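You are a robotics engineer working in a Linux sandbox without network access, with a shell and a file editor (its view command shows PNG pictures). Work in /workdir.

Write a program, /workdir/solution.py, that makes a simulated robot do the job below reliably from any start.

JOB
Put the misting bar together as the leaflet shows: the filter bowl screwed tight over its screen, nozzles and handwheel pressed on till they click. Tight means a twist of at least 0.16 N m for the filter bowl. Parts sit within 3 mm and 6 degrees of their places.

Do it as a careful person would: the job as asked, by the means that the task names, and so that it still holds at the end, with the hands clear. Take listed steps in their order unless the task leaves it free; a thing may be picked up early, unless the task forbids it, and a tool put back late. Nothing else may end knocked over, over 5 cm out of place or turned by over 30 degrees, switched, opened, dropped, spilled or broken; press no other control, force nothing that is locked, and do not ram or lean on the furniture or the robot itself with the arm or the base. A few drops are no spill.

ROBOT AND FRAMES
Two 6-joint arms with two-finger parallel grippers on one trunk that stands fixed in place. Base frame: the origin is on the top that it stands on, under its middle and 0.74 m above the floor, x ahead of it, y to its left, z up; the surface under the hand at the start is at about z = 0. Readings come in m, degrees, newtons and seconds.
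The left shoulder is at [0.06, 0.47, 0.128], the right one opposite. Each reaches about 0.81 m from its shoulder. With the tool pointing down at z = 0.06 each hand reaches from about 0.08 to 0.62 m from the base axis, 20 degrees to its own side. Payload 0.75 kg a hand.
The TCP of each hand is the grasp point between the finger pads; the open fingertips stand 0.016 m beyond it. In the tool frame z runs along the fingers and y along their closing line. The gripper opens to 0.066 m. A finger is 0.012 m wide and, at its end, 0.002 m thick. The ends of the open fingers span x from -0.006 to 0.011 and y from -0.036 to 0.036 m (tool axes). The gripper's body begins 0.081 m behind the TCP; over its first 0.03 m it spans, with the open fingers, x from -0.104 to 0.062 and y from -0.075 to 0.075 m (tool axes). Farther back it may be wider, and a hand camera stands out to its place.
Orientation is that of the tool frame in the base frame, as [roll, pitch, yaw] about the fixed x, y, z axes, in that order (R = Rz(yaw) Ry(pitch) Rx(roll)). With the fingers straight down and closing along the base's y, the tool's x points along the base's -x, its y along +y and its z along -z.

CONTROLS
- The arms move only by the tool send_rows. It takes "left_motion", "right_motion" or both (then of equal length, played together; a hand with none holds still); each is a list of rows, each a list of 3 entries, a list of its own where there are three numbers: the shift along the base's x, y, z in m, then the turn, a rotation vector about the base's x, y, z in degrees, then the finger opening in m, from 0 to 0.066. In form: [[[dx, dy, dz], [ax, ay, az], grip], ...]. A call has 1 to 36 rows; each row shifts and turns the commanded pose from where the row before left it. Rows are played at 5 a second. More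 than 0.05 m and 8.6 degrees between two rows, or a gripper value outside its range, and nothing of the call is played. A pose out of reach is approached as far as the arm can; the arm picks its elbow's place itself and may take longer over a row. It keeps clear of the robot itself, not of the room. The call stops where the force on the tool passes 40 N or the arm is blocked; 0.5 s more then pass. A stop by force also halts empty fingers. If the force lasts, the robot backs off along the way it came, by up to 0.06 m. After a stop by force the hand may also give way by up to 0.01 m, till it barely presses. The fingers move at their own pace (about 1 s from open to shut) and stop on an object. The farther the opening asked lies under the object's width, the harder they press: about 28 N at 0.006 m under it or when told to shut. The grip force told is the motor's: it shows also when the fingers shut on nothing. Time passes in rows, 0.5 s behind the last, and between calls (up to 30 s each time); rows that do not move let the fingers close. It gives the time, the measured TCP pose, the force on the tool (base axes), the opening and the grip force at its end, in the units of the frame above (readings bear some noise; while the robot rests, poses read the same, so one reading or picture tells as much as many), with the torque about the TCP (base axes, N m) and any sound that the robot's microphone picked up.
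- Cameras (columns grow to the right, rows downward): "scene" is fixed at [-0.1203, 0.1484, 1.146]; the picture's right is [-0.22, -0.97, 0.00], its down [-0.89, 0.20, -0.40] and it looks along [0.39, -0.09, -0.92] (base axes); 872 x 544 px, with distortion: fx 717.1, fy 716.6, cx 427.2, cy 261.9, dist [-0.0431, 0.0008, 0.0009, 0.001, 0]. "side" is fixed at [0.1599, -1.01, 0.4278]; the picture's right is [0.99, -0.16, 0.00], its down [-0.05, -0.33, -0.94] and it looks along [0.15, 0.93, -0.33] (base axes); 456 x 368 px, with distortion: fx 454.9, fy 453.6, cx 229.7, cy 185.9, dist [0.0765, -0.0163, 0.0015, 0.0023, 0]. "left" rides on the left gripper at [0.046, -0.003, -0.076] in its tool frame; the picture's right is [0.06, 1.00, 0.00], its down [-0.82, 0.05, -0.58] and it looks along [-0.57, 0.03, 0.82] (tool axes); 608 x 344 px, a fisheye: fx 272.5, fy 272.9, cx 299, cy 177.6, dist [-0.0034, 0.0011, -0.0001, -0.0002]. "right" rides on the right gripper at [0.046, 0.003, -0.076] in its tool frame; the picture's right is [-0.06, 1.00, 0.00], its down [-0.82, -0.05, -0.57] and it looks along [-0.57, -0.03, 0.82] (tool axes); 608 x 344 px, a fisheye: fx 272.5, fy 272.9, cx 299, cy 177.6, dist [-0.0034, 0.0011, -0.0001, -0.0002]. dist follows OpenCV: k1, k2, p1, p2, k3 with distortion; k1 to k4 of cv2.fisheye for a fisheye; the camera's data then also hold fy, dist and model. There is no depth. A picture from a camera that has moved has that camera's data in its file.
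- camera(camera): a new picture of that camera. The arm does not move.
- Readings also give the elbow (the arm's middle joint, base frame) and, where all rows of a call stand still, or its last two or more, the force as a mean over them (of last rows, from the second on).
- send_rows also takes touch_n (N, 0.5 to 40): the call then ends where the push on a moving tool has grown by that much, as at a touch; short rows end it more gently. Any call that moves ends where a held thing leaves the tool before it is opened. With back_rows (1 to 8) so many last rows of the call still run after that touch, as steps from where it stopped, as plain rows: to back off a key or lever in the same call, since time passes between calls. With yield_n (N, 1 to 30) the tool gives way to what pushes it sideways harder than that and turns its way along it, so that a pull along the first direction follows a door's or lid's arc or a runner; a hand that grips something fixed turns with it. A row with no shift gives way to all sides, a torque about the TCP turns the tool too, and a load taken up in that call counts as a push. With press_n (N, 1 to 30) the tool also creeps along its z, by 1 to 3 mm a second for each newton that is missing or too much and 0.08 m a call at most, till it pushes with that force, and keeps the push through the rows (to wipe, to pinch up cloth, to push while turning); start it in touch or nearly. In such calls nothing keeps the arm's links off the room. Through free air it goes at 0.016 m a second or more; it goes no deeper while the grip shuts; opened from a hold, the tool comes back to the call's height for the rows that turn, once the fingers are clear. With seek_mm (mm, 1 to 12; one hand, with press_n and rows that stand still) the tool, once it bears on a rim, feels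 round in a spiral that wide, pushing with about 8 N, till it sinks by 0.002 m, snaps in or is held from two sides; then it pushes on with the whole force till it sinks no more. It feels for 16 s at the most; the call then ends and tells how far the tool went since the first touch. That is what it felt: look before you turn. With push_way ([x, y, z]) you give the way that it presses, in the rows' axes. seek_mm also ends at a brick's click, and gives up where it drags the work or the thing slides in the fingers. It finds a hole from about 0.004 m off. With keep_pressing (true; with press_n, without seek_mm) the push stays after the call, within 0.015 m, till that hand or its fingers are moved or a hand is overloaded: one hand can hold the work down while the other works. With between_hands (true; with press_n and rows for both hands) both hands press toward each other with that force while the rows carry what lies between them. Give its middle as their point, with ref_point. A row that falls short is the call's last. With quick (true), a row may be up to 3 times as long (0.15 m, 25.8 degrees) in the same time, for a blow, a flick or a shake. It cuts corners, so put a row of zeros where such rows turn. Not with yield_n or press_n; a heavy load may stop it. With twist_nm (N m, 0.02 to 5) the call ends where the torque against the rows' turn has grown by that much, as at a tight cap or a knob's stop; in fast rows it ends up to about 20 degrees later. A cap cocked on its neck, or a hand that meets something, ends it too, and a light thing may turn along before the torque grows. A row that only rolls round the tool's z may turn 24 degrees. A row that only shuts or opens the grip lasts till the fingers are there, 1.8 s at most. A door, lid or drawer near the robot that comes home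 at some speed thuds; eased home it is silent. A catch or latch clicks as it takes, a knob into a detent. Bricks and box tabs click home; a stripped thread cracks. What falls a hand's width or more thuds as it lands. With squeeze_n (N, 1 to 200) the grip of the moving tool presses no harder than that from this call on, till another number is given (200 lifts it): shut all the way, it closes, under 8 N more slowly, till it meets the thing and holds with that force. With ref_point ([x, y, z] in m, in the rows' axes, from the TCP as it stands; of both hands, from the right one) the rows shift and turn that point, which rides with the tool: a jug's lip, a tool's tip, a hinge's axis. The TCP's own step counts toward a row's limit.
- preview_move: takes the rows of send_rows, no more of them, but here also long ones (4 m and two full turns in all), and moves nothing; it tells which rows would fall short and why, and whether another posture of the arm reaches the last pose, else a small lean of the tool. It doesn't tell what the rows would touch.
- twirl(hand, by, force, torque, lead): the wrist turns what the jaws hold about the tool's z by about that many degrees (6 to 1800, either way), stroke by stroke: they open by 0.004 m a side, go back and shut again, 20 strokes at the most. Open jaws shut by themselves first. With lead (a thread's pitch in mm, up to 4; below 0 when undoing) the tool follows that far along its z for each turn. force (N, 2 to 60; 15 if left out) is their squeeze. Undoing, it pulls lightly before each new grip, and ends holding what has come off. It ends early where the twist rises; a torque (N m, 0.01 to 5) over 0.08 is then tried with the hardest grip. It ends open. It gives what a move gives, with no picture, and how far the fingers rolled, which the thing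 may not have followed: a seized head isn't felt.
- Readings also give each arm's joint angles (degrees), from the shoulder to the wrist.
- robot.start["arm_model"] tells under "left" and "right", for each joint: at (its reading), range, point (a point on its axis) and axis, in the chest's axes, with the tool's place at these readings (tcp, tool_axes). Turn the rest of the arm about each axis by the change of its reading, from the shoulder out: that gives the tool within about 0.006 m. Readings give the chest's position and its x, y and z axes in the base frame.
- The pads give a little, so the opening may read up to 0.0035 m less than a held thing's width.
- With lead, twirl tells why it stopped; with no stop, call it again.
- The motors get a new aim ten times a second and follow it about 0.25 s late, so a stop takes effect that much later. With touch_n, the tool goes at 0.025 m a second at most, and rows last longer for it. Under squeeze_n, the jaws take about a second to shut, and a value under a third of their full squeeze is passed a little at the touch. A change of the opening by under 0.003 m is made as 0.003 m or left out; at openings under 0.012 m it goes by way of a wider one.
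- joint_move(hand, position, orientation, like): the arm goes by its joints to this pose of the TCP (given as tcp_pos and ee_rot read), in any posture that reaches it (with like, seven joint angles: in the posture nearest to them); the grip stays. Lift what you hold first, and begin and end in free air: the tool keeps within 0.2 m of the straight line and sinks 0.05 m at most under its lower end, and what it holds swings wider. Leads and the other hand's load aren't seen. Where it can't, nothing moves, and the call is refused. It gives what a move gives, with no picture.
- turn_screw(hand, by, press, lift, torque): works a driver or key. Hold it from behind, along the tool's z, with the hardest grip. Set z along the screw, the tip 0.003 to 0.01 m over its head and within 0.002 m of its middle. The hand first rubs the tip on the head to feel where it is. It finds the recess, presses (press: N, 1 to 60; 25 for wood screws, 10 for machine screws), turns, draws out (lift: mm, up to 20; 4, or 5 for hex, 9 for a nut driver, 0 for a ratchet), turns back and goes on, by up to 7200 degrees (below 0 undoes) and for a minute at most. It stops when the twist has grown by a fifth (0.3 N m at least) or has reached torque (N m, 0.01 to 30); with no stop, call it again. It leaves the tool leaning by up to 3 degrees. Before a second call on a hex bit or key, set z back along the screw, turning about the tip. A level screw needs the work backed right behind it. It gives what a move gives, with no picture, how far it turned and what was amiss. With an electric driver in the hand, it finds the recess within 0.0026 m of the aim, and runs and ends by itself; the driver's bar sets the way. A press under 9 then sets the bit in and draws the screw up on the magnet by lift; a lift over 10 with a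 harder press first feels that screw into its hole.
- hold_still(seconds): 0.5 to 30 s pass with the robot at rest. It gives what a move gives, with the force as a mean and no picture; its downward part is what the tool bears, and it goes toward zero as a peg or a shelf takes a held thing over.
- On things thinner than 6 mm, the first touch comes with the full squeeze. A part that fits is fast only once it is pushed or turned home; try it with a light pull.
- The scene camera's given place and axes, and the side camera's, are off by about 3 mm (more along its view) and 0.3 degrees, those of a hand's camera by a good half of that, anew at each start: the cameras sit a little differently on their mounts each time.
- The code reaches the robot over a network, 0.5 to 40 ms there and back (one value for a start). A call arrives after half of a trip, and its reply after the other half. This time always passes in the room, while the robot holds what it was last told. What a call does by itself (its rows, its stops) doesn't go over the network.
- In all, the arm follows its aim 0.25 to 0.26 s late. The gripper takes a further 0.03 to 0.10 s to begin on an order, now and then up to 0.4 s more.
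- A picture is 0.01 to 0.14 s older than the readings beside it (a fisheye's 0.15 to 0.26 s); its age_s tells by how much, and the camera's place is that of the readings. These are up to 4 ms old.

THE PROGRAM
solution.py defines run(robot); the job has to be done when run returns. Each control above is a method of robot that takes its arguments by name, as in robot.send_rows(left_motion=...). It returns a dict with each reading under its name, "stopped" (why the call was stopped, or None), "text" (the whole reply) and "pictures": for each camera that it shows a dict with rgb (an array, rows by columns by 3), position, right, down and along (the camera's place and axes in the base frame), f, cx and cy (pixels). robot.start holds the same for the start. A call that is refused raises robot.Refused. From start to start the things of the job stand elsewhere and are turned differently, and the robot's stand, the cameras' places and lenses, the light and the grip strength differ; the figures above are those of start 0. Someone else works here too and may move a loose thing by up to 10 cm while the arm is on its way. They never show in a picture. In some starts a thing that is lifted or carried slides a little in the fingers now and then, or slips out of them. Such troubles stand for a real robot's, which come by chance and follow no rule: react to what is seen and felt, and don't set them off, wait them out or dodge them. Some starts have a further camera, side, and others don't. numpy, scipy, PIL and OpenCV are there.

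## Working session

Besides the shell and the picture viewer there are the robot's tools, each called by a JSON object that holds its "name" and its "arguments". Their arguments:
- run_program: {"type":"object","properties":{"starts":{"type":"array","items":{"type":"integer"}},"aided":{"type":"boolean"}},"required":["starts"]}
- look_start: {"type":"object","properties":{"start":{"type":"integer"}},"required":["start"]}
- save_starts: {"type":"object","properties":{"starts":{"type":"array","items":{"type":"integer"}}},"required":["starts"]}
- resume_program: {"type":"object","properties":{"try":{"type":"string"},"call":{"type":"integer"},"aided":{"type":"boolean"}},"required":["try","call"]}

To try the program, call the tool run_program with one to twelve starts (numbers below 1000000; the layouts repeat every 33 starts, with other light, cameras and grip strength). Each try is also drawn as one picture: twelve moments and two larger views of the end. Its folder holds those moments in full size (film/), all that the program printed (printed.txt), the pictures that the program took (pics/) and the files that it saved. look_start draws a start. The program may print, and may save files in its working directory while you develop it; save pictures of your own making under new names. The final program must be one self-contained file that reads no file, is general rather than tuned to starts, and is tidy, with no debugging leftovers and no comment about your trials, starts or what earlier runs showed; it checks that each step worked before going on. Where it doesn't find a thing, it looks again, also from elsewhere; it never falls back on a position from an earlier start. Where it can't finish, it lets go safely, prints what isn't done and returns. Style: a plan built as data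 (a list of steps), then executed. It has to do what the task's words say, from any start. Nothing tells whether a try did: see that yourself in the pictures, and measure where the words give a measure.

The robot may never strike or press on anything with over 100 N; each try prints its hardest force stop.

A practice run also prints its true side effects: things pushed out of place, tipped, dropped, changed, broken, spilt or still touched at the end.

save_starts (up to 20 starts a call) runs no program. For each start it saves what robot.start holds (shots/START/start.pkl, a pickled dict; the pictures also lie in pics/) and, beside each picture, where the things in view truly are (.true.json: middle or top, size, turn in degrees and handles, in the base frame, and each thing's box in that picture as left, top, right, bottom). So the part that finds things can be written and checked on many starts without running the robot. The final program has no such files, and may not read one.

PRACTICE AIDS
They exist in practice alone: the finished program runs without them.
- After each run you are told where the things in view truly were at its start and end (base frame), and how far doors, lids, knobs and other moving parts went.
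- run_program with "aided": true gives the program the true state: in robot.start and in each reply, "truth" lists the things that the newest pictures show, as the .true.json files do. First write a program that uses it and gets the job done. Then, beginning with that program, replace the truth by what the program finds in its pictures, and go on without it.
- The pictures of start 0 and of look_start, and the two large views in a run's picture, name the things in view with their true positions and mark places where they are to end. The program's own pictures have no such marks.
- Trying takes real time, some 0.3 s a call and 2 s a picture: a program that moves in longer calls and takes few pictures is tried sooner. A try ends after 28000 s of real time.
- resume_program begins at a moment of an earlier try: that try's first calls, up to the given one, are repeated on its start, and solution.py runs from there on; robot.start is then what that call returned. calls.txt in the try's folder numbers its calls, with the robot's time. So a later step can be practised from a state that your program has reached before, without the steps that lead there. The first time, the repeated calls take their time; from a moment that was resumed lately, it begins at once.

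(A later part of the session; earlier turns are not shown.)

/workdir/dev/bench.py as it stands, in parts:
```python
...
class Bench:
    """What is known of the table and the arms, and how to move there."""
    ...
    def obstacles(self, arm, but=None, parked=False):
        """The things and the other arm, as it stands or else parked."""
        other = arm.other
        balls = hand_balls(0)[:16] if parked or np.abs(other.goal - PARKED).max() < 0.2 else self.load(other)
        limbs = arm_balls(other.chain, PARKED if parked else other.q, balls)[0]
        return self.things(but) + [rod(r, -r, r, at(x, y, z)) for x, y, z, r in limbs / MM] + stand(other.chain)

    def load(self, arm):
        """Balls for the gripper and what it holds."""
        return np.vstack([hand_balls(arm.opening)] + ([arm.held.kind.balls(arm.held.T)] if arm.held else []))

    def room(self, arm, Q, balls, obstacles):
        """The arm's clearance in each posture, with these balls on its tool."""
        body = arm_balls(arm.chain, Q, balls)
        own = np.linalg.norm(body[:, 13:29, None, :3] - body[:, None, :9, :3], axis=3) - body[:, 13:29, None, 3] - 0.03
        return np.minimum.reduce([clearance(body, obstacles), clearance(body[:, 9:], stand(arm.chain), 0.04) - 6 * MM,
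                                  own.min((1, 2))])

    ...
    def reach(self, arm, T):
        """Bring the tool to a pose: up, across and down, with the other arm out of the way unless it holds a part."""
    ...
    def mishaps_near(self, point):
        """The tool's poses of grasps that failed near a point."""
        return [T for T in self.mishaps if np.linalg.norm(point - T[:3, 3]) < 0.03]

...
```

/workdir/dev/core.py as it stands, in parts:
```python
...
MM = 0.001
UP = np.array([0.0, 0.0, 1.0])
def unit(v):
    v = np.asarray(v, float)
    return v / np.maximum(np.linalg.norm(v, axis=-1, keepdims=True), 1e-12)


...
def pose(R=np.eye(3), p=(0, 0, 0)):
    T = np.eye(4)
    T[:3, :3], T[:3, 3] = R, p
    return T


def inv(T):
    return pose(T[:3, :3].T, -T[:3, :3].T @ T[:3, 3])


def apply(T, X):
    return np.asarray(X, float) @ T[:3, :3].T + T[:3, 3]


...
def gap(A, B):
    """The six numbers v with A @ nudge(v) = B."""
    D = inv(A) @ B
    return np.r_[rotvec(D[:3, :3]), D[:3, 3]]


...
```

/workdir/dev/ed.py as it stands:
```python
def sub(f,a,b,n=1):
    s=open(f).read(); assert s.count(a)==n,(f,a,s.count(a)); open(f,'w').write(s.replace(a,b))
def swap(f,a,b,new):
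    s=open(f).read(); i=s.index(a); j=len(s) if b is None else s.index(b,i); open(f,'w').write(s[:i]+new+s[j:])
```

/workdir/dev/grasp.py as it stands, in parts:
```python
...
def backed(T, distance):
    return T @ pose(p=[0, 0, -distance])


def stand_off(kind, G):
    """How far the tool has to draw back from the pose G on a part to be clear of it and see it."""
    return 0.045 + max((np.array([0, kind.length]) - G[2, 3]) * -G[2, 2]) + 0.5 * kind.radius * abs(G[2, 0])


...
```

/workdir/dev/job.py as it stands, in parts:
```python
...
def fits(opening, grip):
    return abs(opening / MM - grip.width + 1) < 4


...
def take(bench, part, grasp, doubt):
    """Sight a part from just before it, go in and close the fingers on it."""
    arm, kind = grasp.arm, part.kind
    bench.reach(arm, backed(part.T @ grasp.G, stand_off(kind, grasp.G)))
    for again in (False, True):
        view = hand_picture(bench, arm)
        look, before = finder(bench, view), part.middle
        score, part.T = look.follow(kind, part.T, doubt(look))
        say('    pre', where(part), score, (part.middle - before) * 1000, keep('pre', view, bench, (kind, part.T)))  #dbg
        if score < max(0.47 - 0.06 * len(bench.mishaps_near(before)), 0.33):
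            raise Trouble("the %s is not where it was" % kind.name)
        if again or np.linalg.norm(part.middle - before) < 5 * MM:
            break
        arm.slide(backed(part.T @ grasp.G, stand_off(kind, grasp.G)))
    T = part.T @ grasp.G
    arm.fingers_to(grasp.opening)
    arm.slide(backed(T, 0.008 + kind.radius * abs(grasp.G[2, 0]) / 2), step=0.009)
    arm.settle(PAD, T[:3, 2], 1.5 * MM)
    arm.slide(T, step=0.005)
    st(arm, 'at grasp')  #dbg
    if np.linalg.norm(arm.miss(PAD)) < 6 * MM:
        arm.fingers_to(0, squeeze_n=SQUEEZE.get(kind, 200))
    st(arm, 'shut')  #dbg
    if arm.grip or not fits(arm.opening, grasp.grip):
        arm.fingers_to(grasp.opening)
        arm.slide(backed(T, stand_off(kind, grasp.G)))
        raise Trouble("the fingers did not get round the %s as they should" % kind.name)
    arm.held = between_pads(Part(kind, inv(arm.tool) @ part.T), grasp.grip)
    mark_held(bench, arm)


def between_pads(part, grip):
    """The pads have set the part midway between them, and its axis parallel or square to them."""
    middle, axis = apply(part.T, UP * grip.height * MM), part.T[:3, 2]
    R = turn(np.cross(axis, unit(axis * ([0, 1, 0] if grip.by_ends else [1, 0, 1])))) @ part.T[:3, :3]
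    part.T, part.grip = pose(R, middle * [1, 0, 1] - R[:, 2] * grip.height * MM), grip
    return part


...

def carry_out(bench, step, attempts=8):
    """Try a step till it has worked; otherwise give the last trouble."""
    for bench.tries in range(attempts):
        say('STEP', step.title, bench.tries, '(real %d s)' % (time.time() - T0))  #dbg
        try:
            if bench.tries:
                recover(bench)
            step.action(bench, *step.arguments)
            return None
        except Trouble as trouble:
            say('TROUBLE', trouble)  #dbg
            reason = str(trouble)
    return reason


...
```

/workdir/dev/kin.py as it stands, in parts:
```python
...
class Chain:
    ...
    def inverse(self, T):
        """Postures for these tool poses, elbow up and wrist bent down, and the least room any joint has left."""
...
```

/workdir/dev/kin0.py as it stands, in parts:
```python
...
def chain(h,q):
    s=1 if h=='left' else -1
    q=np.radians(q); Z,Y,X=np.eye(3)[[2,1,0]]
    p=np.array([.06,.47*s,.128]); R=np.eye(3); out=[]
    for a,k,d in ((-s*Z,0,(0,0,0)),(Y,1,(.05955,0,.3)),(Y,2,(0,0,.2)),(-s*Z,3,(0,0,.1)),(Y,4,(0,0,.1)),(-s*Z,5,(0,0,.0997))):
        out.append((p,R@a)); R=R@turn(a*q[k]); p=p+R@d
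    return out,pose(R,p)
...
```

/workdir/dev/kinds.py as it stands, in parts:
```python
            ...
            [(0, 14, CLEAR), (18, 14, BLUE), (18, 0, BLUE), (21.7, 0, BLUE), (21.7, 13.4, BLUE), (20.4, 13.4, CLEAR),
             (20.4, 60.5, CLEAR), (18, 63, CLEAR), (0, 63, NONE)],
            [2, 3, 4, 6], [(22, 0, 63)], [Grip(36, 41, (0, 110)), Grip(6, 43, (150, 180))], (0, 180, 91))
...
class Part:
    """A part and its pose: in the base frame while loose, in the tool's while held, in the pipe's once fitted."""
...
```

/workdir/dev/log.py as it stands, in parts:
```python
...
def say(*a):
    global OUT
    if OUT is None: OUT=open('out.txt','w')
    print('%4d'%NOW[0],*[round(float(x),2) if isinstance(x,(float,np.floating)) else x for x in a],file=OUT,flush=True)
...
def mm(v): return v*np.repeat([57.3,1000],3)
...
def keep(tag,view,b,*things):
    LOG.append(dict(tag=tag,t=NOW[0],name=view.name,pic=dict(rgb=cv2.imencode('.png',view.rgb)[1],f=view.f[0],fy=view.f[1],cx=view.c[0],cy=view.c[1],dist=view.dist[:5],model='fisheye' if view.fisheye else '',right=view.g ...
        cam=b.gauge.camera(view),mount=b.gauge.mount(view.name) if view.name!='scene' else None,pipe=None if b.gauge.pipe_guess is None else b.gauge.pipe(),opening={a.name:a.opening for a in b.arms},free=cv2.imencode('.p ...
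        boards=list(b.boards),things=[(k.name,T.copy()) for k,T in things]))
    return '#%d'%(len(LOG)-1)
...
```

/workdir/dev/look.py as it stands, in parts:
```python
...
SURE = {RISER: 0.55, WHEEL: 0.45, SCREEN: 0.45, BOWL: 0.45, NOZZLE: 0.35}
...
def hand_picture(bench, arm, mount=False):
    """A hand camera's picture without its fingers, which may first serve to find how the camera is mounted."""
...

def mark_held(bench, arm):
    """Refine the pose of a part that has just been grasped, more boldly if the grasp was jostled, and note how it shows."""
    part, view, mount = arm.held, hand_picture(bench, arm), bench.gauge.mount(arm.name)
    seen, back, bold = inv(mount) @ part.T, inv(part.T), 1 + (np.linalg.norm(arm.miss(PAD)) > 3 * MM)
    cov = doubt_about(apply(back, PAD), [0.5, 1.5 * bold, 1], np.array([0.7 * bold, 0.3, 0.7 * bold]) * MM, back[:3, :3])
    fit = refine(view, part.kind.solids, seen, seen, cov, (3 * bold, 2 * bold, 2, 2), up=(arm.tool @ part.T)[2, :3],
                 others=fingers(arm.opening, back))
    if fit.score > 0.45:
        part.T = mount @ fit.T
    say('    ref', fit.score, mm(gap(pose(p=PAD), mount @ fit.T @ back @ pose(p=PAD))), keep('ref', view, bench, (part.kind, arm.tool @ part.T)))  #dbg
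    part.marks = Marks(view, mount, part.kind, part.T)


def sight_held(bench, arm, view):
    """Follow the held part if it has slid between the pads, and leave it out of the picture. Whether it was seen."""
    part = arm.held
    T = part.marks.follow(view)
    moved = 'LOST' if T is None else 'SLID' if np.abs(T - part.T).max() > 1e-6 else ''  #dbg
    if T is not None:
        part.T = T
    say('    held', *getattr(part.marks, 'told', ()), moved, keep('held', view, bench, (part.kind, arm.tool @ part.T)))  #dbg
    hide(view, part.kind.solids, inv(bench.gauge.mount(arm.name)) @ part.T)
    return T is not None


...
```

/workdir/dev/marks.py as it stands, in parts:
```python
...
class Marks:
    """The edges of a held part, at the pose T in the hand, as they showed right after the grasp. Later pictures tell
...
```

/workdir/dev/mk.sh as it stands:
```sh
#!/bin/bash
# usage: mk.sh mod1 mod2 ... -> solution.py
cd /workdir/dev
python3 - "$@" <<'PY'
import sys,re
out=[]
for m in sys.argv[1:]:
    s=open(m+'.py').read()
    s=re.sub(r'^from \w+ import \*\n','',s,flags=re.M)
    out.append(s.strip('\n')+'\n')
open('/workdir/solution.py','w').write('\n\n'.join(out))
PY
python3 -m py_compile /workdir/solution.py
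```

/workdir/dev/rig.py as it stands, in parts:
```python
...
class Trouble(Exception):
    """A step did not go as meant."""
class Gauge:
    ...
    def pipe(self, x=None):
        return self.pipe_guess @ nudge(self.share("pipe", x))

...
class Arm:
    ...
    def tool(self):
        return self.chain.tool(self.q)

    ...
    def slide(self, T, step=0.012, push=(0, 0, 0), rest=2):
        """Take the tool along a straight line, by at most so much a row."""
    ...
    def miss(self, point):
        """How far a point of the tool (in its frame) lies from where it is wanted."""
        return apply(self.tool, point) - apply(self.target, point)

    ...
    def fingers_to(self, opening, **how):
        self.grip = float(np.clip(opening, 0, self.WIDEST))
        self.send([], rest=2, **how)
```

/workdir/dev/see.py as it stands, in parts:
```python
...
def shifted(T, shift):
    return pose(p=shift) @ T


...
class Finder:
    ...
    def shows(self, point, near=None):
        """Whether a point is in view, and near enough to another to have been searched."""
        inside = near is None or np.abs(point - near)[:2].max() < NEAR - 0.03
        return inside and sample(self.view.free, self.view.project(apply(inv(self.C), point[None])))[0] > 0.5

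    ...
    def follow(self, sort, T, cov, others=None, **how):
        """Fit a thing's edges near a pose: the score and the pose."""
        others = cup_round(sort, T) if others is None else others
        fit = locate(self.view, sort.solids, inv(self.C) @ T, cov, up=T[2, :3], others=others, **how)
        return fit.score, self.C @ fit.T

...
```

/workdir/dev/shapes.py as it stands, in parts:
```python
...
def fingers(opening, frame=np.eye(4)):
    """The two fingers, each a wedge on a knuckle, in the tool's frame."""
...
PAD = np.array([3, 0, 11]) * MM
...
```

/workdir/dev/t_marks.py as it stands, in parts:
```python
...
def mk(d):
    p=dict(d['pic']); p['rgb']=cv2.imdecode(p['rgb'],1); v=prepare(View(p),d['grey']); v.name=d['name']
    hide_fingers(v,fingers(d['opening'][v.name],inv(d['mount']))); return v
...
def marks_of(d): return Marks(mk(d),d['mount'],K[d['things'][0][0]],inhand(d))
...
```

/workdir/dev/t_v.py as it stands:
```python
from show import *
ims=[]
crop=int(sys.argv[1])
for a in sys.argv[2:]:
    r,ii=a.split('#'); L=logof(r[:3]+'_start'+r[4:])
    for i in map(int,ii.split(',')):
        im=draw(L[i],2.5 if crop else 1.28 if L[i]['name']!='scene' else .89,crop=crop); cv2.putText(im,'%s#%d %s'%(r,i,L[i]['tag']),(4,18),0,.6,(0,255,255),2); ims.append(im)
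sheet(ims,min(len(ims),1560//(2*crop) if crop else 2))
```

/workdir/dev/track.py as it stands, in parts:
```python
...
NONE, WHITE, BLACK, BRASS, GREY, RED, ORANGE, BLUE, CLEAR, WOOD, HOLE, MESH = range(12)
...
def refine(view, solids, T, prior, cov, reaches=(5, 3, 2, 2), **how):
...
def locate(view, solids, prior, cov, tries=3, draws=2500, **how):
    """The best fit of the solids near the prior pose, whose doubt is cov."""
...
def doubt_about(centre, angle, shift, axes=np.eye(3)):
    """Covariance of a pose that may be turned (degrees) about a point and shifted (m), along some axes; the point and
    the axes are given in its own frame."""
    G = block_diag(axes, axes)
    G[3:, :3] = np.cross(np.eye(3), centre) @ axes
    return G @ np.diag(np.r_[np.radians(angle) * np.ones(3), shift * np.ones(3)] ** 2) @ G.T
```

```bash
cd /workdir/dev && export OMP_NUM_THREADS=1 OPENBLAS_NUM_THREADS=1 && cat t_marks.py; cat > e.py <<'E'
from ed import *
sub('kinds.py','''             (20.4, 60.5, CLEAR), (18, 63, CLEAR), (0, 63, NONE)],''','''             (20.4, 62.6, CLEAR), (0, 62.6, NONE)],''')
swap('look.py','def mark_held','def sight_held','''def mark_held(bench, arm):
    """Refine the pose of a part that has just been grasped, more boldly if the grasp was jostled, and note how it
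    shows. Whether it was seen."""
    part, view, mount = arm.held, hand_picture(bench, arm), bench.gauge.mount(arm.name)
    seen, back, bold = inv(mount) @ part.T, inv(part.T), 1 + (np.linalg.norm(arm.miss(PAD)) > 3 * MM)
    how = dict(up=(arm.tool @ part.T)[2, :3], others=fingers(arm.opening, back))
    cov = doubt_about(apply(back, PAD), [0.5, 1.5 * bold, 1], np.array([0.7 * bold, 0.3, 0.7 * bold]) * MM, back[:3, :3])
    fit = refine(view, part.kind.solids, seen, seen, cov, (3 * bold, 2 * bold, 2, 2), **how)
    shown = fit.score > 0.18
    if not shown:
        fit = locate(view, part.kind.solids, seen, 16 * cov / bold ** 2, **how)
    if fit.score > 0.45:
        part.T = mount @ fit.T
    say('    ref', shown, fit.score, mm(gap(pose(p=PAD), mount @ fit.T @ back @ pose(p=PAD))), keep('ref', view, bench, (part.kind, arm.tool @ part.T)))  #dbg
    part.marks = Marks(view, mount, part.kind, part.T)
    return shown or fit.score > 0.45


''')
sub('job.py','''    if arm.grip or not fits(arm.opening, grasp.grip):
        arm.fingers_to(grasp.opening)
        arm.slide(backed(T, stand_off(kind, grasp.G)))
        raise Trouble("the fingers did not get round the %s as they should" % kind.name)
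    arm.held = between_pads(Part(kind, inv(arm.tool) @ part.T), grasp.grip)
    mark_held(bench, arm)
''','''    if not arm.grip and fits(arm.opening, grasp.grip):
        arm.held = between_pads(Part(kind, inv(arm.tool) @ part.T), grasp.grip)
        if mark_held(bench, arm) or failures > 1:
            return
    arm.held = None
    arm.fingers_to(grasp.opening)
    arm.slide(backed(T, stand_off(kind, grasp.G)))
    raise Trouble("the fingers did not get round the %s as they should" % kind.name)
''')
sub('job.py','''    arm, kind = grasp.arm, part.kind
    bench.reach(arm, backed(part.T @ grasp.G, stand_off(kind, grasp.G)))''','''    arm, kind, failures = grasp.arm, part.kind, len(bench.mishaps_near(part.middle))
    bench.reach(arm, backed(part.T @ grasp.G, stand_off(kind, grasp.G)))''')
sub('job.py','''if score < max(0.47 - 0.06 * len(bench.mishaps_near(before)), 0.33):''','''if score < max(SURE[kind] - 0.08 * (1 + failures), 0.22):''')
E
python3 e.py
```

```text
from show import *
from marks import *
def mk(d):
    p=dict(d['pic']); p['rgb']=cv2.imdecode(p['rgb'],1); v=prepare(View(p),d['grey']); v.name=d['name']
    hide_fingers(v,fingers(d['opening'][v.name],inv(d['mount']))); return v
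def inhand(d): return d['mount']@inv(d['cam'])@d['things'][0][1]
def marks_of(d): return Marks(mk(d),d['mount'],K[d['things'][0][0]],inhand(d))
if __name__=='__main__':
  for r in sys.argv[1:]:
    L=logof(r); line=r[4:]
    for i,d in enumerate(L):
        if d['tag']=='ref': M=marks_of(d); line+='\n %d %s n%d:'%(i,d['things'][0][0][-6:],len(M.points))
        if d['tag']=='held':
            t0=time.time(); a,b,T=M.follow(mk(d)); z=M.z*[57.3,1e3,1e3]
            line+=' %.2f/%.2f'%(a,b)+(' #%d[%.0f° %.1f %.1f]'%(i,*z) if b-a>.03 else '')
    print(line,time.time()-t0)
```

```bash
cd /workdir/dev && export OMP_NUM_THREADS=1 OPENBLAS_NUM_THREADS=1 && cat > t_marks2.py <<'E'
from t_marks import *
for f in sorted(glob.glob('/workdir/runs/%s_*'%sys.argv[1])):
    L=pickle.load(open(f+'/log.pkl','rb')); line=f[-2:]; M=None
    for i,d in enumerate(L):
        if d['tag']=='ref':
            M=marks_of(d) if sys.argv[2] in d['things'][0][0] else None
            if M: line+=' | %d n%d:'%(i,len(M.points))
        if d['tag']=='held' and M:
            T=M.follow(mk(d)); n,a,b,z=getattr(M,'told',(0,0,0,np.zeros(3)))
            line+=' %.2f/%.2f'%(a,b)+(' #%d[%.0f° %.1f %.1f]'%(i,*z) if b-a>.08 else '')
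    print(line,flush=True)
E
(python3 t_marks2.py 024 riser > r.txt &) ; python3 t_marks2.py 024 bowl; sleep 25; cat r.txt
```

```text
34 | 32 n738: 0.59/0.60
40 | 32 n476: 0.67/0.74
43 | 34 n635: 0.71/0.72
44 | 36 n685: 0.40/0.46 0.47/0.52 0.57/0.63 | 80 n543: 0.62/0.68
45 | 30 n406: 0.65/0.67
46 | 32 n498: 0.67/0.71
48 | 32 n534: 0.62/0.65
49 | 30 n334: 0.77/0.80
50 | 32 n601: 0.65/0.58
51 | 34 n673: 0.54/0.60
54 | 32 n421: 0.54/0.56
56 | 32 n478: 0.81/0.82
34 | 45 n237: 0.62/0.63 | 52 n248: 0.61/0.64 | 59 n267: 0.68/0.73 | 66 n228: 0.42/0.46
40 | 45 n256: 0.67/0.68 | 52 n231: 0.63/0.65 | 59 n219: 0.72/0.73 | 66 n293: 0.56/0.58
43 | 47 n266: 0.50/0.54 | 54 n240: 0.45/0.56 #55[-2° -0.0 -0.1]
44 | 93 n217: 0.69/0.72 | 100 n256: 0.68/0.72 | 107 n262: 0.65/0.66 | 114 n305: 0.58/0.59
45 | 46 n259: 0.55/0.62 | 53 n300: 0.64/0.68 | 60 n222: 0.64/0.66 | 67 n273: 0.47/0.51
46 | 42 n285: 0.58/0.59 | 49 n257: 0.71/0.72 | 57 n236: 0.73/0.76 | 64 n287: 0.62/0.64
48 | 48 n309: 0.69/0.74 | 55 n298: 0.63/0.65 | 62 n303: 0.69/0.73 | 69 n288: 0.70/0.73
49 | 46 n266: 0.71/0.75 | 53 n265: 0.57/0.63 | 60 n319: 0.62/0.65 | 67 n262: 0.63/0.67
50 | 45 n193: 0.67/0.72 | 52 n168: 0.57/0.65 | 59 n176: 0.54/0.57 | 66 n213: 0.45/0.54 #67[-1° -0.5 -0.8]
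51 | 47 n312: 0.74/0.76 | 56 n264: 0.50/0.54 | 65 n331: 0.65/0.66 | 74 n258: 0.56/0.65 #75[-1° -0.0 0.0]
54 | 45 n219: 0.66/0.72 0.56/0.76 #48[-1° -0.4 -0.0] | 55 n237: 0.68/0.73 | 62 n235: 0.55/0.61 | 69 n247: 0.72/0.75
56 | 45 n301: 0.68/0.70 | 52 n265: 0.66/0.70 | 59 n285: 0.67/0.68 | 66 n252: 0.52/0.54
```

```bash
cd /workdir/dev && cat > drop.py <<'E'
_travel=Bench.travel
_done=set()
def travel(self,arm,goal):
    if arm.held and arm.held.kind.name not in _done:
        _done.add(arm.held.kind.name)
        rng=np.random.default_rng(int(abs(self.robot.start['right_tcp_pos'][0])*1e4)+len(_done))
        T=arm.target; way=self.gauge.pipe()[:3,3]-T[:3,3]; way[2]=0
        for f in (rng.random()*0.6,0.1,0):
            T2=shifted(T,way*f+UP*0.03*rng.random())
            q,sl=arm.chain.inverse(T2)
            if sl[0]>0 and self.room(arm,q,self.load(arm),self.obstacles(arm)+self.floors)[0]>0.01: _travel(self,arm,q[0]); break
        say('DROP',arm.held.kind.name,arm.tool[:3,3])
        arm.grip=min(.066,arm.opening+0.012)
        arm.slide(shifted(arm.target,unit(way)*0.012+UP*0.005),step=0.005); arm.fingers_to(0)
        raise Trouble('test drop')
    _travel(self,arm,goal)
Bench.travel=travel
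E
sed -i 's/def carry_out(bench, step, attempts=8)/def carry_out(bench, step, attempts=10)/' job.py
./mk.sh core log track shapes kin world rig kinds see marks bench look grasp job drop wrap
```

```text
(no output)
```

{"name": "run_program", "arguments": {"starts": [43,55,57,58,61,62,63,64]}}

```text
start 43: the program ran to its end; ended at 1301 s after 473 calls; force stops 0; side effects: none; picture: runs/025_start43/film.png
truly, at the start (base frame, m): misting pipe middle [0.293, 0.015, 0.04], turned -86.0 degrees; black riser middle [0.435, -0.237, 0.053], turned -90.0 degrees; black riser middle [0.435, -0.289, 0.053], turned -90.0 degrees; black riser middle [0.435, -0.341, 0.053], turned -90.0 degrees; black riser middle [0.435, -0.393, 0.053], turned -90.0 degrees; filter screen middle [0.43, 0.265, 0.037], turned -90.0 degrees; orange mist nozzle middle [0.416, 0.044, 0.01], turned -111.0 degrees; orange mist nozzle middle [0.4, -0.07, 0.01], turned 71.0 degrees; orange mist nozzle middle [0.399, -0.018, 0.01], turned -176.0 degrees; orange mist nozzle middle [0.435, -0.128, 0.01], turned -111.0 degrees; filter bowl middle [0.43, 0.36, 0.04], turned 180.0 degrees; red handwheel middle [0.538, 0.304, 0.014], turned -121.0 degrees; leaflet middle [0.58, 0.005, 0.133], turned -90.0 degrees; parts board middle [0.39, -0.315, 0.012], turned -90.0 degrees; parts board middle [0.39, 0.33, 0.004], turned -90.0 degrees; seed cloth middle [0.326, -0.501, 0.024], its own corners [[0.227, -0.481, 0.014], [0.301, -0.509, 0.001], [0.419, -0.518, 0.001], [0.319, -0.46, 0.038]], 14% lying open
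truly, at the end (base frame, m): misting pipe middle [0.293, 0.015, 0.04], turned -86.0 degrees; black riser middle [0.435, -0.237, 0.053], turned -90.0 degrees; black riser middle [0.435, -0.289, 0.053], turned -90.0 degrees; black riser middle [0.435, -0.341, 0.053], turned -90.0 degrees; black riser middle [0.435, -0.393, 0.053], turned -90.0 degrees; filter screen middle [0.289, 0.077, 0.085], turned 126.0 degrees; orange mist nozzle middle [0.416, 0.044, 0.01], turned -111.0 degrees; orange mist nozzle middle [0.4, -0.07, 0.01], turned 71.0 degrees; orange mist nozzle middle [0.399, -0.018, 0.01], turned -176.0 degrees; orange mist nozzle middle [0.435, -0.128, 0.01], turned -111.0 degrees; filter bowl middle [0.289, 0.077, 0.088], turned 167.0 degrees; red handwheel middle [0.285, 0.139, 0.08], turned 54.0 degrees; seed cloth middle [0.326, -0.501, 0.024], its own corners [[0.227, -0.481, 0.014], [0.301, -0.509, 0.001], [0.419, -0.518, 0.001], [0.319, -0.46, 0.038]], 14% lying open; parts board middle [0.39, 0.33, 0.004], turned -90.0 degrees; parts board middle [0.39, -0.315, 0.012], turned -90.0 degrees
Stopped: the riser is not where it was. Not done: push riser 1 into its socket; push riser 2 into its socket; push riser 3 into its socket; push riser 4 into its socket; press nozzle 1 on; press nozzle 2 on; press nozzle 3 on; press nozzle 4 on; check the finished bar; draw the hands back.

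start 55: the program ran to its end; ended at 1260 s after 617 calls; force stops 0; side effects: none; picture: runs/025_start55/film.png
truly, at the start (base frame, m): misting pipe middle [0.252, -0.004, 0.04], turned -86.0 degrees; black riser middle [0.385, -0.237, 0.053], turned -90.0 degrees; black riser middle [0.385, -0.289, 0.053], turned -90.0 degrees; black riser middle [0.385, -0.341, 0.053], turned -90.0 degrees; black riser middle [0.385, -0.393, 0.053], turned -90.0 degrees; filter screen middle [0.363, 0.267, 0.037], turned -86.0 degrees; orange mist nozzle middle [0.25, -0.324, 0.018], turned 86.0 degrees; orange mist nozzle middle [0.378, -0.069, 0.01], turned -120.0 degrees; orange mist nozzle middle [0.354, -0.015, 0.01], turned -40.0 degrees; orange mist nozzle middle [0.389, -0.128, 0.01], turned -78.0 degrees; filter bowl middle [0.357, 0.362, 0.04], turned -176.0 degrees; red handwheel middle [0.551, 0.369, 0.014], turned -36.0 degrees; seed cloth middle [0.276, -0.501, 0.024], its own corners [[0.177, -0.481, 0.014], [0.251, -0.509, 0.001], [0.369, -0.518, 0.001], [0.269, -0.46, 0.038]], 14% lying open; parts board middle [0.34, -0.315, 0.012], turned -90.0 degrees; parts board middle [0.319, 0.329, 0.004], turned -86.0 degrees
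truly, at the end (base frame, m): misting pipe middle [0.252, -0.004, 0.04], turned -86.0 degrees; black riser middle [0.259, -0.099, 0.092], turned -36.0 degrees; black riser middle [0.255, -0.051, 0.092], turned -67.0 degrees; black riser middle [0.252, -0.003, 0.092], turned -97.0 degrees; black riser middle [0.262, -0.147, 0.092], turned -154.0 degrees; filter screen middle [0.248, 0.059, 0.086], turned -142.0 degrees; orange mist nozzle middle [0.262, -0.147, 0.143], turned -47.0 degrees; orange mist nozzle middle [0.252, -0.003, 0.142], turned -156.0 degrees; orange mist nozzle middle [0.255, -0.051, 0.142], turned -17.0 degrees; orange mist nozzle middle [0.259, -0.099, 0.142], turned -170.0 degrees; filter bowl middle [0.248, 0.059, 0.088], turned 158.0 degrees; red handwheel middle [0.244, 0.121, 0.08], turned 170.0 degrees; seed cloth middle [0.276, -0.501, 0.024], its own corners [[0.177, -0.481, 0.014], [0.251, -0.509, 0.001], [0.369, -0.518, 0.001], [0.269, -0.46, 0.038]], 14% lying open; parts board middle [0.341, -0.319, 0.012], turned -89.0 degrees; parts board middle [0.319, 0.329, 0.004], turned -86.0 degrees
The misting bar is put together.

start 57: the program ran to its end; ended at 1181 s after 576 calls; force stops 0; side effects: none; picture: runs/025_start57/film.png
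truly, at the start (base frame, m): misting pipe middle [0.232, -0.002, 0.04], turned -96.0 degrees; black riser middle [0.385, -0.237, 0.053], turned -90.0 degrees; black riser middle [0.385, -0.289, 0.053], turned -90.0 degrees; black riser middle [0.385, -0.341, 0.053], turned -90.0 degrees; black riser middle [0.385, -0.393, 0.053], turned -90.0 degrees; filter screen middle [0.366, 0.27, 0.037], turned -93.0 degrees; orange mist nozzle middle [0.335, 0.041, 0.01], turned -7.0 degrees; orange mist nozzle middle [0.593, -0.268, 0.01], turned -84.0 degrees; orange mist nozzle middle [0.252, -0.249, 0.018], turned 77.0 degrees; orange mist nozzle middle [0.423, -0.262, 0.018], turned -147.0 degrees; filter bowl middle [0.37, 0.365, 0.04], turned 177.0 degrees; red handwheel middle [0.405, 0.425, 0.022], turned -111.0 degrees; leaflet middle [0.548, 0.015, 0.133], turned -88.0 degrees; seed cloth middle [0.276, -0.501, 0.024], its own corners [[0.177, -0.481, 0.014], [0.251, -0.509, 0.001], [0.369, -0.518, 0.001], [0.269, -0.46, 0.038]], 14% lying open; parts board middle [0.34, -0.315, 0.012], turned -90.0 degrees; parts board middle [0.329, 0.337, 0.004], turned -93.0 degrees
truly, at the end (base frame, m): misting pipe middle [0.232, -0.002, 0.04], turned -96.0 degrees; black riser middle [0.216, -0.145, 0.092], turned -45.0 degrees; black riser middle [0.222, -0.097, 0.092], turned -95.0 degrees; black riser middle [0.227, -0.049, 0.092], turned -96.0 degrees; black riser middle [0.232, -0.001, 0.092], turned 9.0 degrees; filter screen middle [0.238, 0.06, 0.085], turned -162.0 degrees; orange mist nozzle middle [0.227, -0.049, 0.142], turned -37.0 degrees; orange mist nozzle middle [0.232, 0.0, 0.142], turned -9.0 degrees; orange mist nozzle middle [0.216, -0.145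, 0.142], turned -21.0 degrees; orange mist nozzle middle [0.222, -0.097, 0.142], turned -38.0 degrees; filter bowl middle [0.238, 0.06, 0.088], turned 155.0 degrees; red handwheel middle [0.245, 0.122, 0.08], turned -69.0 degrees; seed cloth middle [0.276, -0.501, 0.024], its own corners [[0.177, -0.481, 0.014], [0.251, -0.509, 0.001], [0.369, -0.518, 0.001], [0.269, -0.46, 0.038]], 14% lying open; parts board middle [0.329, 0.337, 0.004], turned -93.0 degrees; parts board middle [0.338, -0.316, 0.012], turned -90.0 degrees
The misting bar is put together.

start 58: the program ran to its end; ended at 1241 s after 584 calls; force stops 1, the hardest at 40 N; side effects: none; picture: runs/025_start58/film.png
truly, at the start (base frame, m): misting pipe middle [0.255, -0.001, 0.04], turned -89.0 degrees; black riser middle [0.407, -0.246, 0.053], turned -90.0 degrees; black riser middle [0.406, -0.298, 0.053], turned -90.0 degrees; black riser middle [0.406, -0.35, 0.053], turned -90.0 degrees; black riser middle [0.405, -0.402, 0.053], turned -90.0 degrees; filter screen middle [0.356, 0.274, 0.037], turned -81.0 degrees; orange mist nozzle middle [0.487, -0.397, 0.01], turned 47.0 degrees; orange mist nozzle middle [0.176, -0.286, 0.01], turned -105.0 degrees; orange mist nozzle middle [0.263, -0.414, 0.018], turned 158.0 degrees; orange mist nozzle middle [0.379, -0.092, 0.01], turned 124.0 degrees; filter bowl middle [0.341, 0.368, 0.04], turned -171.0 degrees; red handwheel middle [0.159, 0.341, 0.014], turned 2.0 degrees; parts board middle [0.307, 0.332, 0.004], turned -81.0 degrees; parts board middle [0.361, -0.323, 0.012], turned -90.0 degrees; seed cloth middle [0.276, -0.501, 0.024], its own corners [[0.177, -0.481, 0.014], [0.251, -0.509, 0.001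], [0.369, -0.518, 0.001], [0.269, -0.46, 0.038]], 14% lying open
truly, at the end (base frame, m): misting pipe middle [0.255, -0.001, 0.04], turned -89.0 degrees; black riser middle [0.257, -0.097, 0.092], turned -59.0 degrees; black riser middle [0.255, -0.001, 0.092], turned 110.0 degrees; black riser middle [0.256, -0.049, 0.092], turned 34.0 degrees; black riser middle [0.258, -0.145, 0.092], turned -44.0 degrees; filter screen middle [0.253, 0.061, 0.085], turned -124.0 degrees; orange mist nozzle middle [0.257, -0.097, 0.142], turned 37.0 degrees; orange mist nozzle middle [0.255, -0.001, 0.142], turned -27.0 degrees; orange mist nozzle middle [0.257, -0.145, 0.142], turned -27.0 degrees; orange mist nozzle middle [0.256, -0.049, 0.142], turned -31.0 degrees; filter bowl middle [0.254, 0.061, 0.088], turned 153.0 degrees; red handwheel middle [0.253, 0.123, 0.08], turned -49.0 degrees; seed cloth middle [0.276, -0.501, 0.024], its own corners [[0.177, -0.481, 0.014], [0.251, -0.509, 0.001], [0.369, -0.518, 0.001], [0.269, -0.46, 0.038]], 14% lying open; parts board middle [0.307, 0.332, 0.004], turned -81.0 degrees; parts board middle [0.36, -0.324, 0.012], turned -91.0 degrees
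The misting bar is put together.

start 61: the program ran to its end; ended at 1418 s after 657 calls; force stops 0; side effects: none; picture: runs/025_start61/film.png
truly, at the start (base frame, m): misting pipe middle [0.24, 0.012, 0.04], turned -91.0 degrees; black riser middle [0.385, -0.237, 0.053], turned -90.0 degrees; black riser middle [0.385, -0.289, 0.053], turned -90.0 degrees; black riser middle [0.385, -0.341, 0.053], turned -90.0 degrees; black riser middle [0.385, -0.393, 0.053], turned -90.0 degrees; filter screen middle [0.334, 0.267, 0.037], turned -98.0 degrees; orange mist nozzle middle [0.342, -0.043, 0.01], turned -164.0 degrees; orange mist nozzle middle [0.36, 0.065, 0.01], turned 89.0 degrees; orange mist nozzle middle [0.479, -0.449, 0.01], turned -147.0 degrees; orange mist nozzle middle [0.47, -0.293, 0.01], turned -42.0 degrees; filter bowl middle [0.348, 0.361, 0.04], turned 172.0 degrees; red handwheel middle [0.21, 0.369, 0.022], turned -136.0 degrees; leaflet middle [0.553, -0.018, 0.133], turned -89.0 degrees; parts board middle [0.34, -0.315, 0.012], turned -90.0 degrees; seed cloth middle [0.276, -0.501, 0.024], its own corners [[0.177, -0.481, 0.014], [0.251, -0.509, 0.001], [0.369, -0.518, 0.001], [0.269, -0.46, 0.038]], 14% lying open; parts board middle [0.304, 0.337, 0.004], turned -98.0 degrees
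truly, at the end (base frame, m): misting pipe middle [0.24, 0.012, 0.04], turned -91.0 degrees; black riser middle [0.239, -0.035, 0.092], turned -39.0 degrees; black riser middle [0.24, 0.013, 0.092], turned -175.0 degrees; black riser middle [0.239, -0.082, 0.092], turned -92.0 degrees; black riser middle [0.238, -0.131, 0.092], turned -11.0 degrees; filter screen middle [0.241, 0.075, 0.085], turned 63.0 degrees; orange mist nozzle middle [0.238, -0.082, 0.142], turned -145.0 degrees; orange mist nozzle middle [0.24, -0.035, 0.142], turned -178.0 degrees; orange mist nozzle middle [0.238, -0.131, 0.142], turned -31.0 degrees; orange mist nozzle middle [0.24, 0.013, 0.142], turned -98.0 degrees; filter bowl middle [0.241, 0.075, 0.088], turned 110.0 degrees; red handwheel middle [0.242, 0.137, 0.08], turned 171.0 degrees; seed cloth middle [0.276, -0.501, 0.024], its own corners [[0.177, -0.481, 0.014], [0.251, -0.509, 0.001], [0.369, -0.518, 0.001], [0.269, -0.46, 0.038]], 14% lying open; parts board middle [0.304, 0.337, 0.004], turned -98.0 degrees; parts board middle [0.34, -0.316, 0.012], turned -90.0 degrees
The misting bar is put together.

start 62: the program ran to its end; ended at 1450 s after 687 calls; force stops 0; side effects: none; picture: runs/025_start62/film.png
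truly, at the start (base frame, m): misting pipe middle [0.259, 0.014, 0.04], turned -93.0 degrees; black riser middle [0.385, -0.237, 0.053], turned -90.0 degrees; black riser middle [0.385, -0.289, 0.053], turned -90.0 degrees; black riser middle [0.385, -0.341, 0.053], turned -90.0 degrees; black riser middle [0.385, -0.393, 0.053], turned -90.0 degrees; filter screen middle [0.357, 0.271, 0.037], turned -89.0 degrees; orange mist nozzle middle [0.577, -0.343, 0.01], turned -121.0 degrees; orange mist nozzle middle [0.476, -0.285, 0.01], turned 13.0 degrees; orange mist nozzle middle [0.348, 0.02, 0.01], turned 42.0 degrees; orange mist nozzle middle [0.373, -0.062, 0.01], turned 127.0 degrees; filter bowl middle [0.356, 0.366, 0.04], turned -179.0 degrees; red handwheel middle [0.385, 0.085, 0.014], turned -164.0 degrees; parts board middle [0.34, -0.315, 0.012], turned -90.0 degrees; leaflet middle [0.53, 0.005, 0.133], turned -90.0 degrees; seed cloth middle [0.276, -0.501, 0.024], its own corners [[0.177, -0.481, 0.014], [0.251, -0.509, 0.001], [0.369, -0.518, 0.001], [0.269, -0.46, 0.038]], 14% lying open; parts board middle [0.316, 0.335, 0.004], turned -89.0 degrees
truly, at the end (base frame, m): misting pipe middle [0.259, 0.014, 0.04], turned -93.0 degrees; black riser middle [0.251, -0.129, 0.092], turned -43.0 degrees; black riser middle [0.256, -0.034, 0.092], turned 15.0 degrees; black riser middle [0.259, 0.015, 0.092], turned -74.0 degrees; black riser middle [0.254, -0.081, 0.092], turned -35.0 degrees; filter screen middle [0.263, 0.076, 0.085], turned -175.0 degrees; orange mist nozzle middle [0.251, -0.129, 0.142], turned -23.0 degrees; orange mist nozzle middle [0.256, -0.034, 0.142], turned 45.0 degrees; orange mist nozzle middle [0.259, 0.015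, 0.142], turned 36.0 degrees; orange mist nozzle middle [0.254, -0.082, 0.142], turned -105.0 degrees; filter bowl middle [0.262, 0.076, 0.088], turned -98.0 degrees; red handwheel middle [0.266, 0.138, 0.08], turned 150.0 degrees; seed cloth middle [0.276, -0.501, 0.024], its own corners [[0.177, -0.481, 0.014], [0.251, -0.509, 0.001], [0.369, -0.518, 0.001], [0.269, -0.46, 0.038]], 14% lying open; parts board middle [0.316, 0.335, 0.004], turned -89.0 degrees; parts board middle [0.34, -0.315, 0.012], turned -90.0 degrees
The misting bar is put together.

start 63: the program ran to its end; ended at 1272 s after 600 calls; force stops 0; side effects: none; picture: runs/025_start63/film.png
truly, at the start (base frame, m): misting pipe middle [0.298, -0.046, 0.04], turned -94.0 degrees; black riser middle [0.435, -0.287, 0.053], turned -90.0 degrees; black riser middle [0.435, -0.339, 0.053], turned -90.0 degrees; black riser middle [0.435, -0.391, 0.053], turned -90.0 degrees; black riser middle [0.435, -0.443, 0.053], turned -90.0 degrees; filter screen middle [0.411, 0.224, 0.037], turned -83.0 degrees; orange mist nozzle middle [0.148, -0.27, 0.01], turned 175.0 degrees; orange mist nozzle middle [0.623, -0.471, 0.01], turned -53.0 degrees; orange mist nozzle middle [0.402, -0.05, 0.01], turned -116.0 degrees; orange mist nozzle middle [0.479, -0.293, 0.018], turned -77.0 degrees; filter bowl middle [0.399, 0.319, 0.04], turned -173.0 degrees; red handwheel middle [0.366, 0.183, 0.022], turned -171.0 degrees; seed cloth middle [0.326, -0.551, 0.024], its own corners [[0.227, -0.531, 0.014], [0.301, -0.559, 0.001], [0.419, -0.568, 0.001], [0.319, -0.51, 0.038]], 14% lying open; parts board middle [0.39, -0.365, 0.012], turned -90.0 degrees; parts board middle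 [0.363, 0.284, 0.004], turned -83.0 degrees
truly, at the end (base frame, m): misting pipe middle [0.298, -0.046, 0.04], turned -94.0 degrees; black riser middle [0.291, -0.141, 0.092], turned -43.0 degrees; black riser middle [0.294, -0.092, 0.092], turned -94.0 degrees; black riser middle [0.298, -0.045, 0.092], turned -75.0 degrees; black riser middle [0.288, -0.188, 0.092], turned 90.0 degrees; filter screen middle [0.303, 0.017, 0.085], turned -171.0 degrees; orange mist nozzle middle [0.298, -0.046, 0.142], turned 152.0 degrees; orange mist nozzle middle [0.291, -0.141, 0.142], turned -177.0 degrees; orange mist nozzle middle [0.294, -0.092, 0.142], turned -173.0 degrees; orange mist nozzle middle [0.289, -0.188, 0.142], turned 66.0 degrees; filter bowl middle [0.303, 0.017, 0.088], turned 110.0 degrees; red handwheel middle [0.308, 0.078, 0.08], turned -51.0 degrees; seed cloth middle [0.326, -0.551, 0.024], its own corners [[0.227, -0.531, 0.014], [0.301, -0.559, 0.001], [0.419, -0.568, 0.001], [0.319, -0.51, 0.038]], 14% lying open; parts board middle [0.388, -0.366, 0.012], turned -90.0 degrees; parts board middle [0.363, 0.285, 0.004], turned -83.0 degrees
The misting bar is put together.

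start 64: the program ran to its end; ended at 1543 s after 719 calls; force stops 0; side effects: none; picture: runs/025_start64/film.png
truly, at the start (base frame, m): misting pipe middle [0.241, 0.014, 0.04], turned -87.0 degrees; black riser middle [0.385, -0.237, 0.053], turned -90.0 degrees; black riser middle [0.385, -0.289, 0.053], turned -90.0 degrees; black riser middle [0.385, -0.341, 0.053], turned -90.0 degrees; black riser middle [0.385, -0.393, 0.053], turned -90.0 degrees; filter screen middle [0.38, 0.265, 0.037], turned -90.0 degrees; orange mist nozzle middle [0.373, -0.089, 0.01], turned 142.0 degrees; orange mist nozzle middle [0.397, -0.514, 0.01], turned -80.0 degrees; orange mist nozzle middle [0.256, -0.21, 0.018], turned -1.0 degrees; orange mist nozzle middle [0.498, -0.337, 0.01], turned 88.0 degrees; filter bowl middle [0.38, 0.36, 0.04], turned 180.0 degrees; red handwheel middle [0.379, 0.141, 0.014], turned 67.0 degrees; parts board middle [0.34, -0.315, 0.012], turned -90.0 degrees; parts board middle [0.34, 0.33, 0.004], turned -90.0 degrees; seed cloth middle [0.276, -0.501, 0.024], its own corners [[0.177, -0.481, 0.014], [0.251, -0.509, 0.001], [0.369, -0.518, 0.001], [0.269, -0.46, 0.038]], 14% lying open; leaflet middle [0.548, -0.001, 0.133], turned -88.0 degrees
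truly, at the end (base frame, m): misting pipe middle [0.241, 0.014, 0.04], turned -87.0 degrees; black riser middle [0.246, -0.081, 0.092], turned -28.0 degrees; black riser middle [0.244, -0.033, 0.092], turned -87.0 degrees; black riser middle [0.24, 0.015, 0.092], turned -77.0 degrees; black riser middle [0.248, -0.129, 0.092], turned 31.0 degrees; filter screen middle [0.238, 0.076, 0.085], turned 17.0 degrees; orange mist nozzle middle [0.247, -0.081, 0.142], turned -158.0 degrees; orange mist nozzle middle [0.24, 0.015, 0.142], turned -17.0 degrees; orange mist nozzle middle [0.248, -0.13, 0.143], turned -29.0 degrees; orange mist nozzle middle [0.243, -0.034, 0.142], turned -16.0 degrees; filter bowl middle [0.238, 0.077, 0.088], turned -45.0 degrees; red handwheel middle [0.235, 0.139, 0.08], turned -98.0 degrees; seed cloth middle [0.276, -0.501, 0.024], its own corners [[0.177, -0.481, 0.014], [0.251, -0.509, 0.001], [0.369, -0.518, 0.001], [0.269, -0.46, 0.038]], 14% lying open; parts board middle [0.34, 0.33, 0.004], turned -90.0 degrees; parts board middle [0.337, -0.316, 0.012], turned -91.0 degrees
The misting bar is put together.
```

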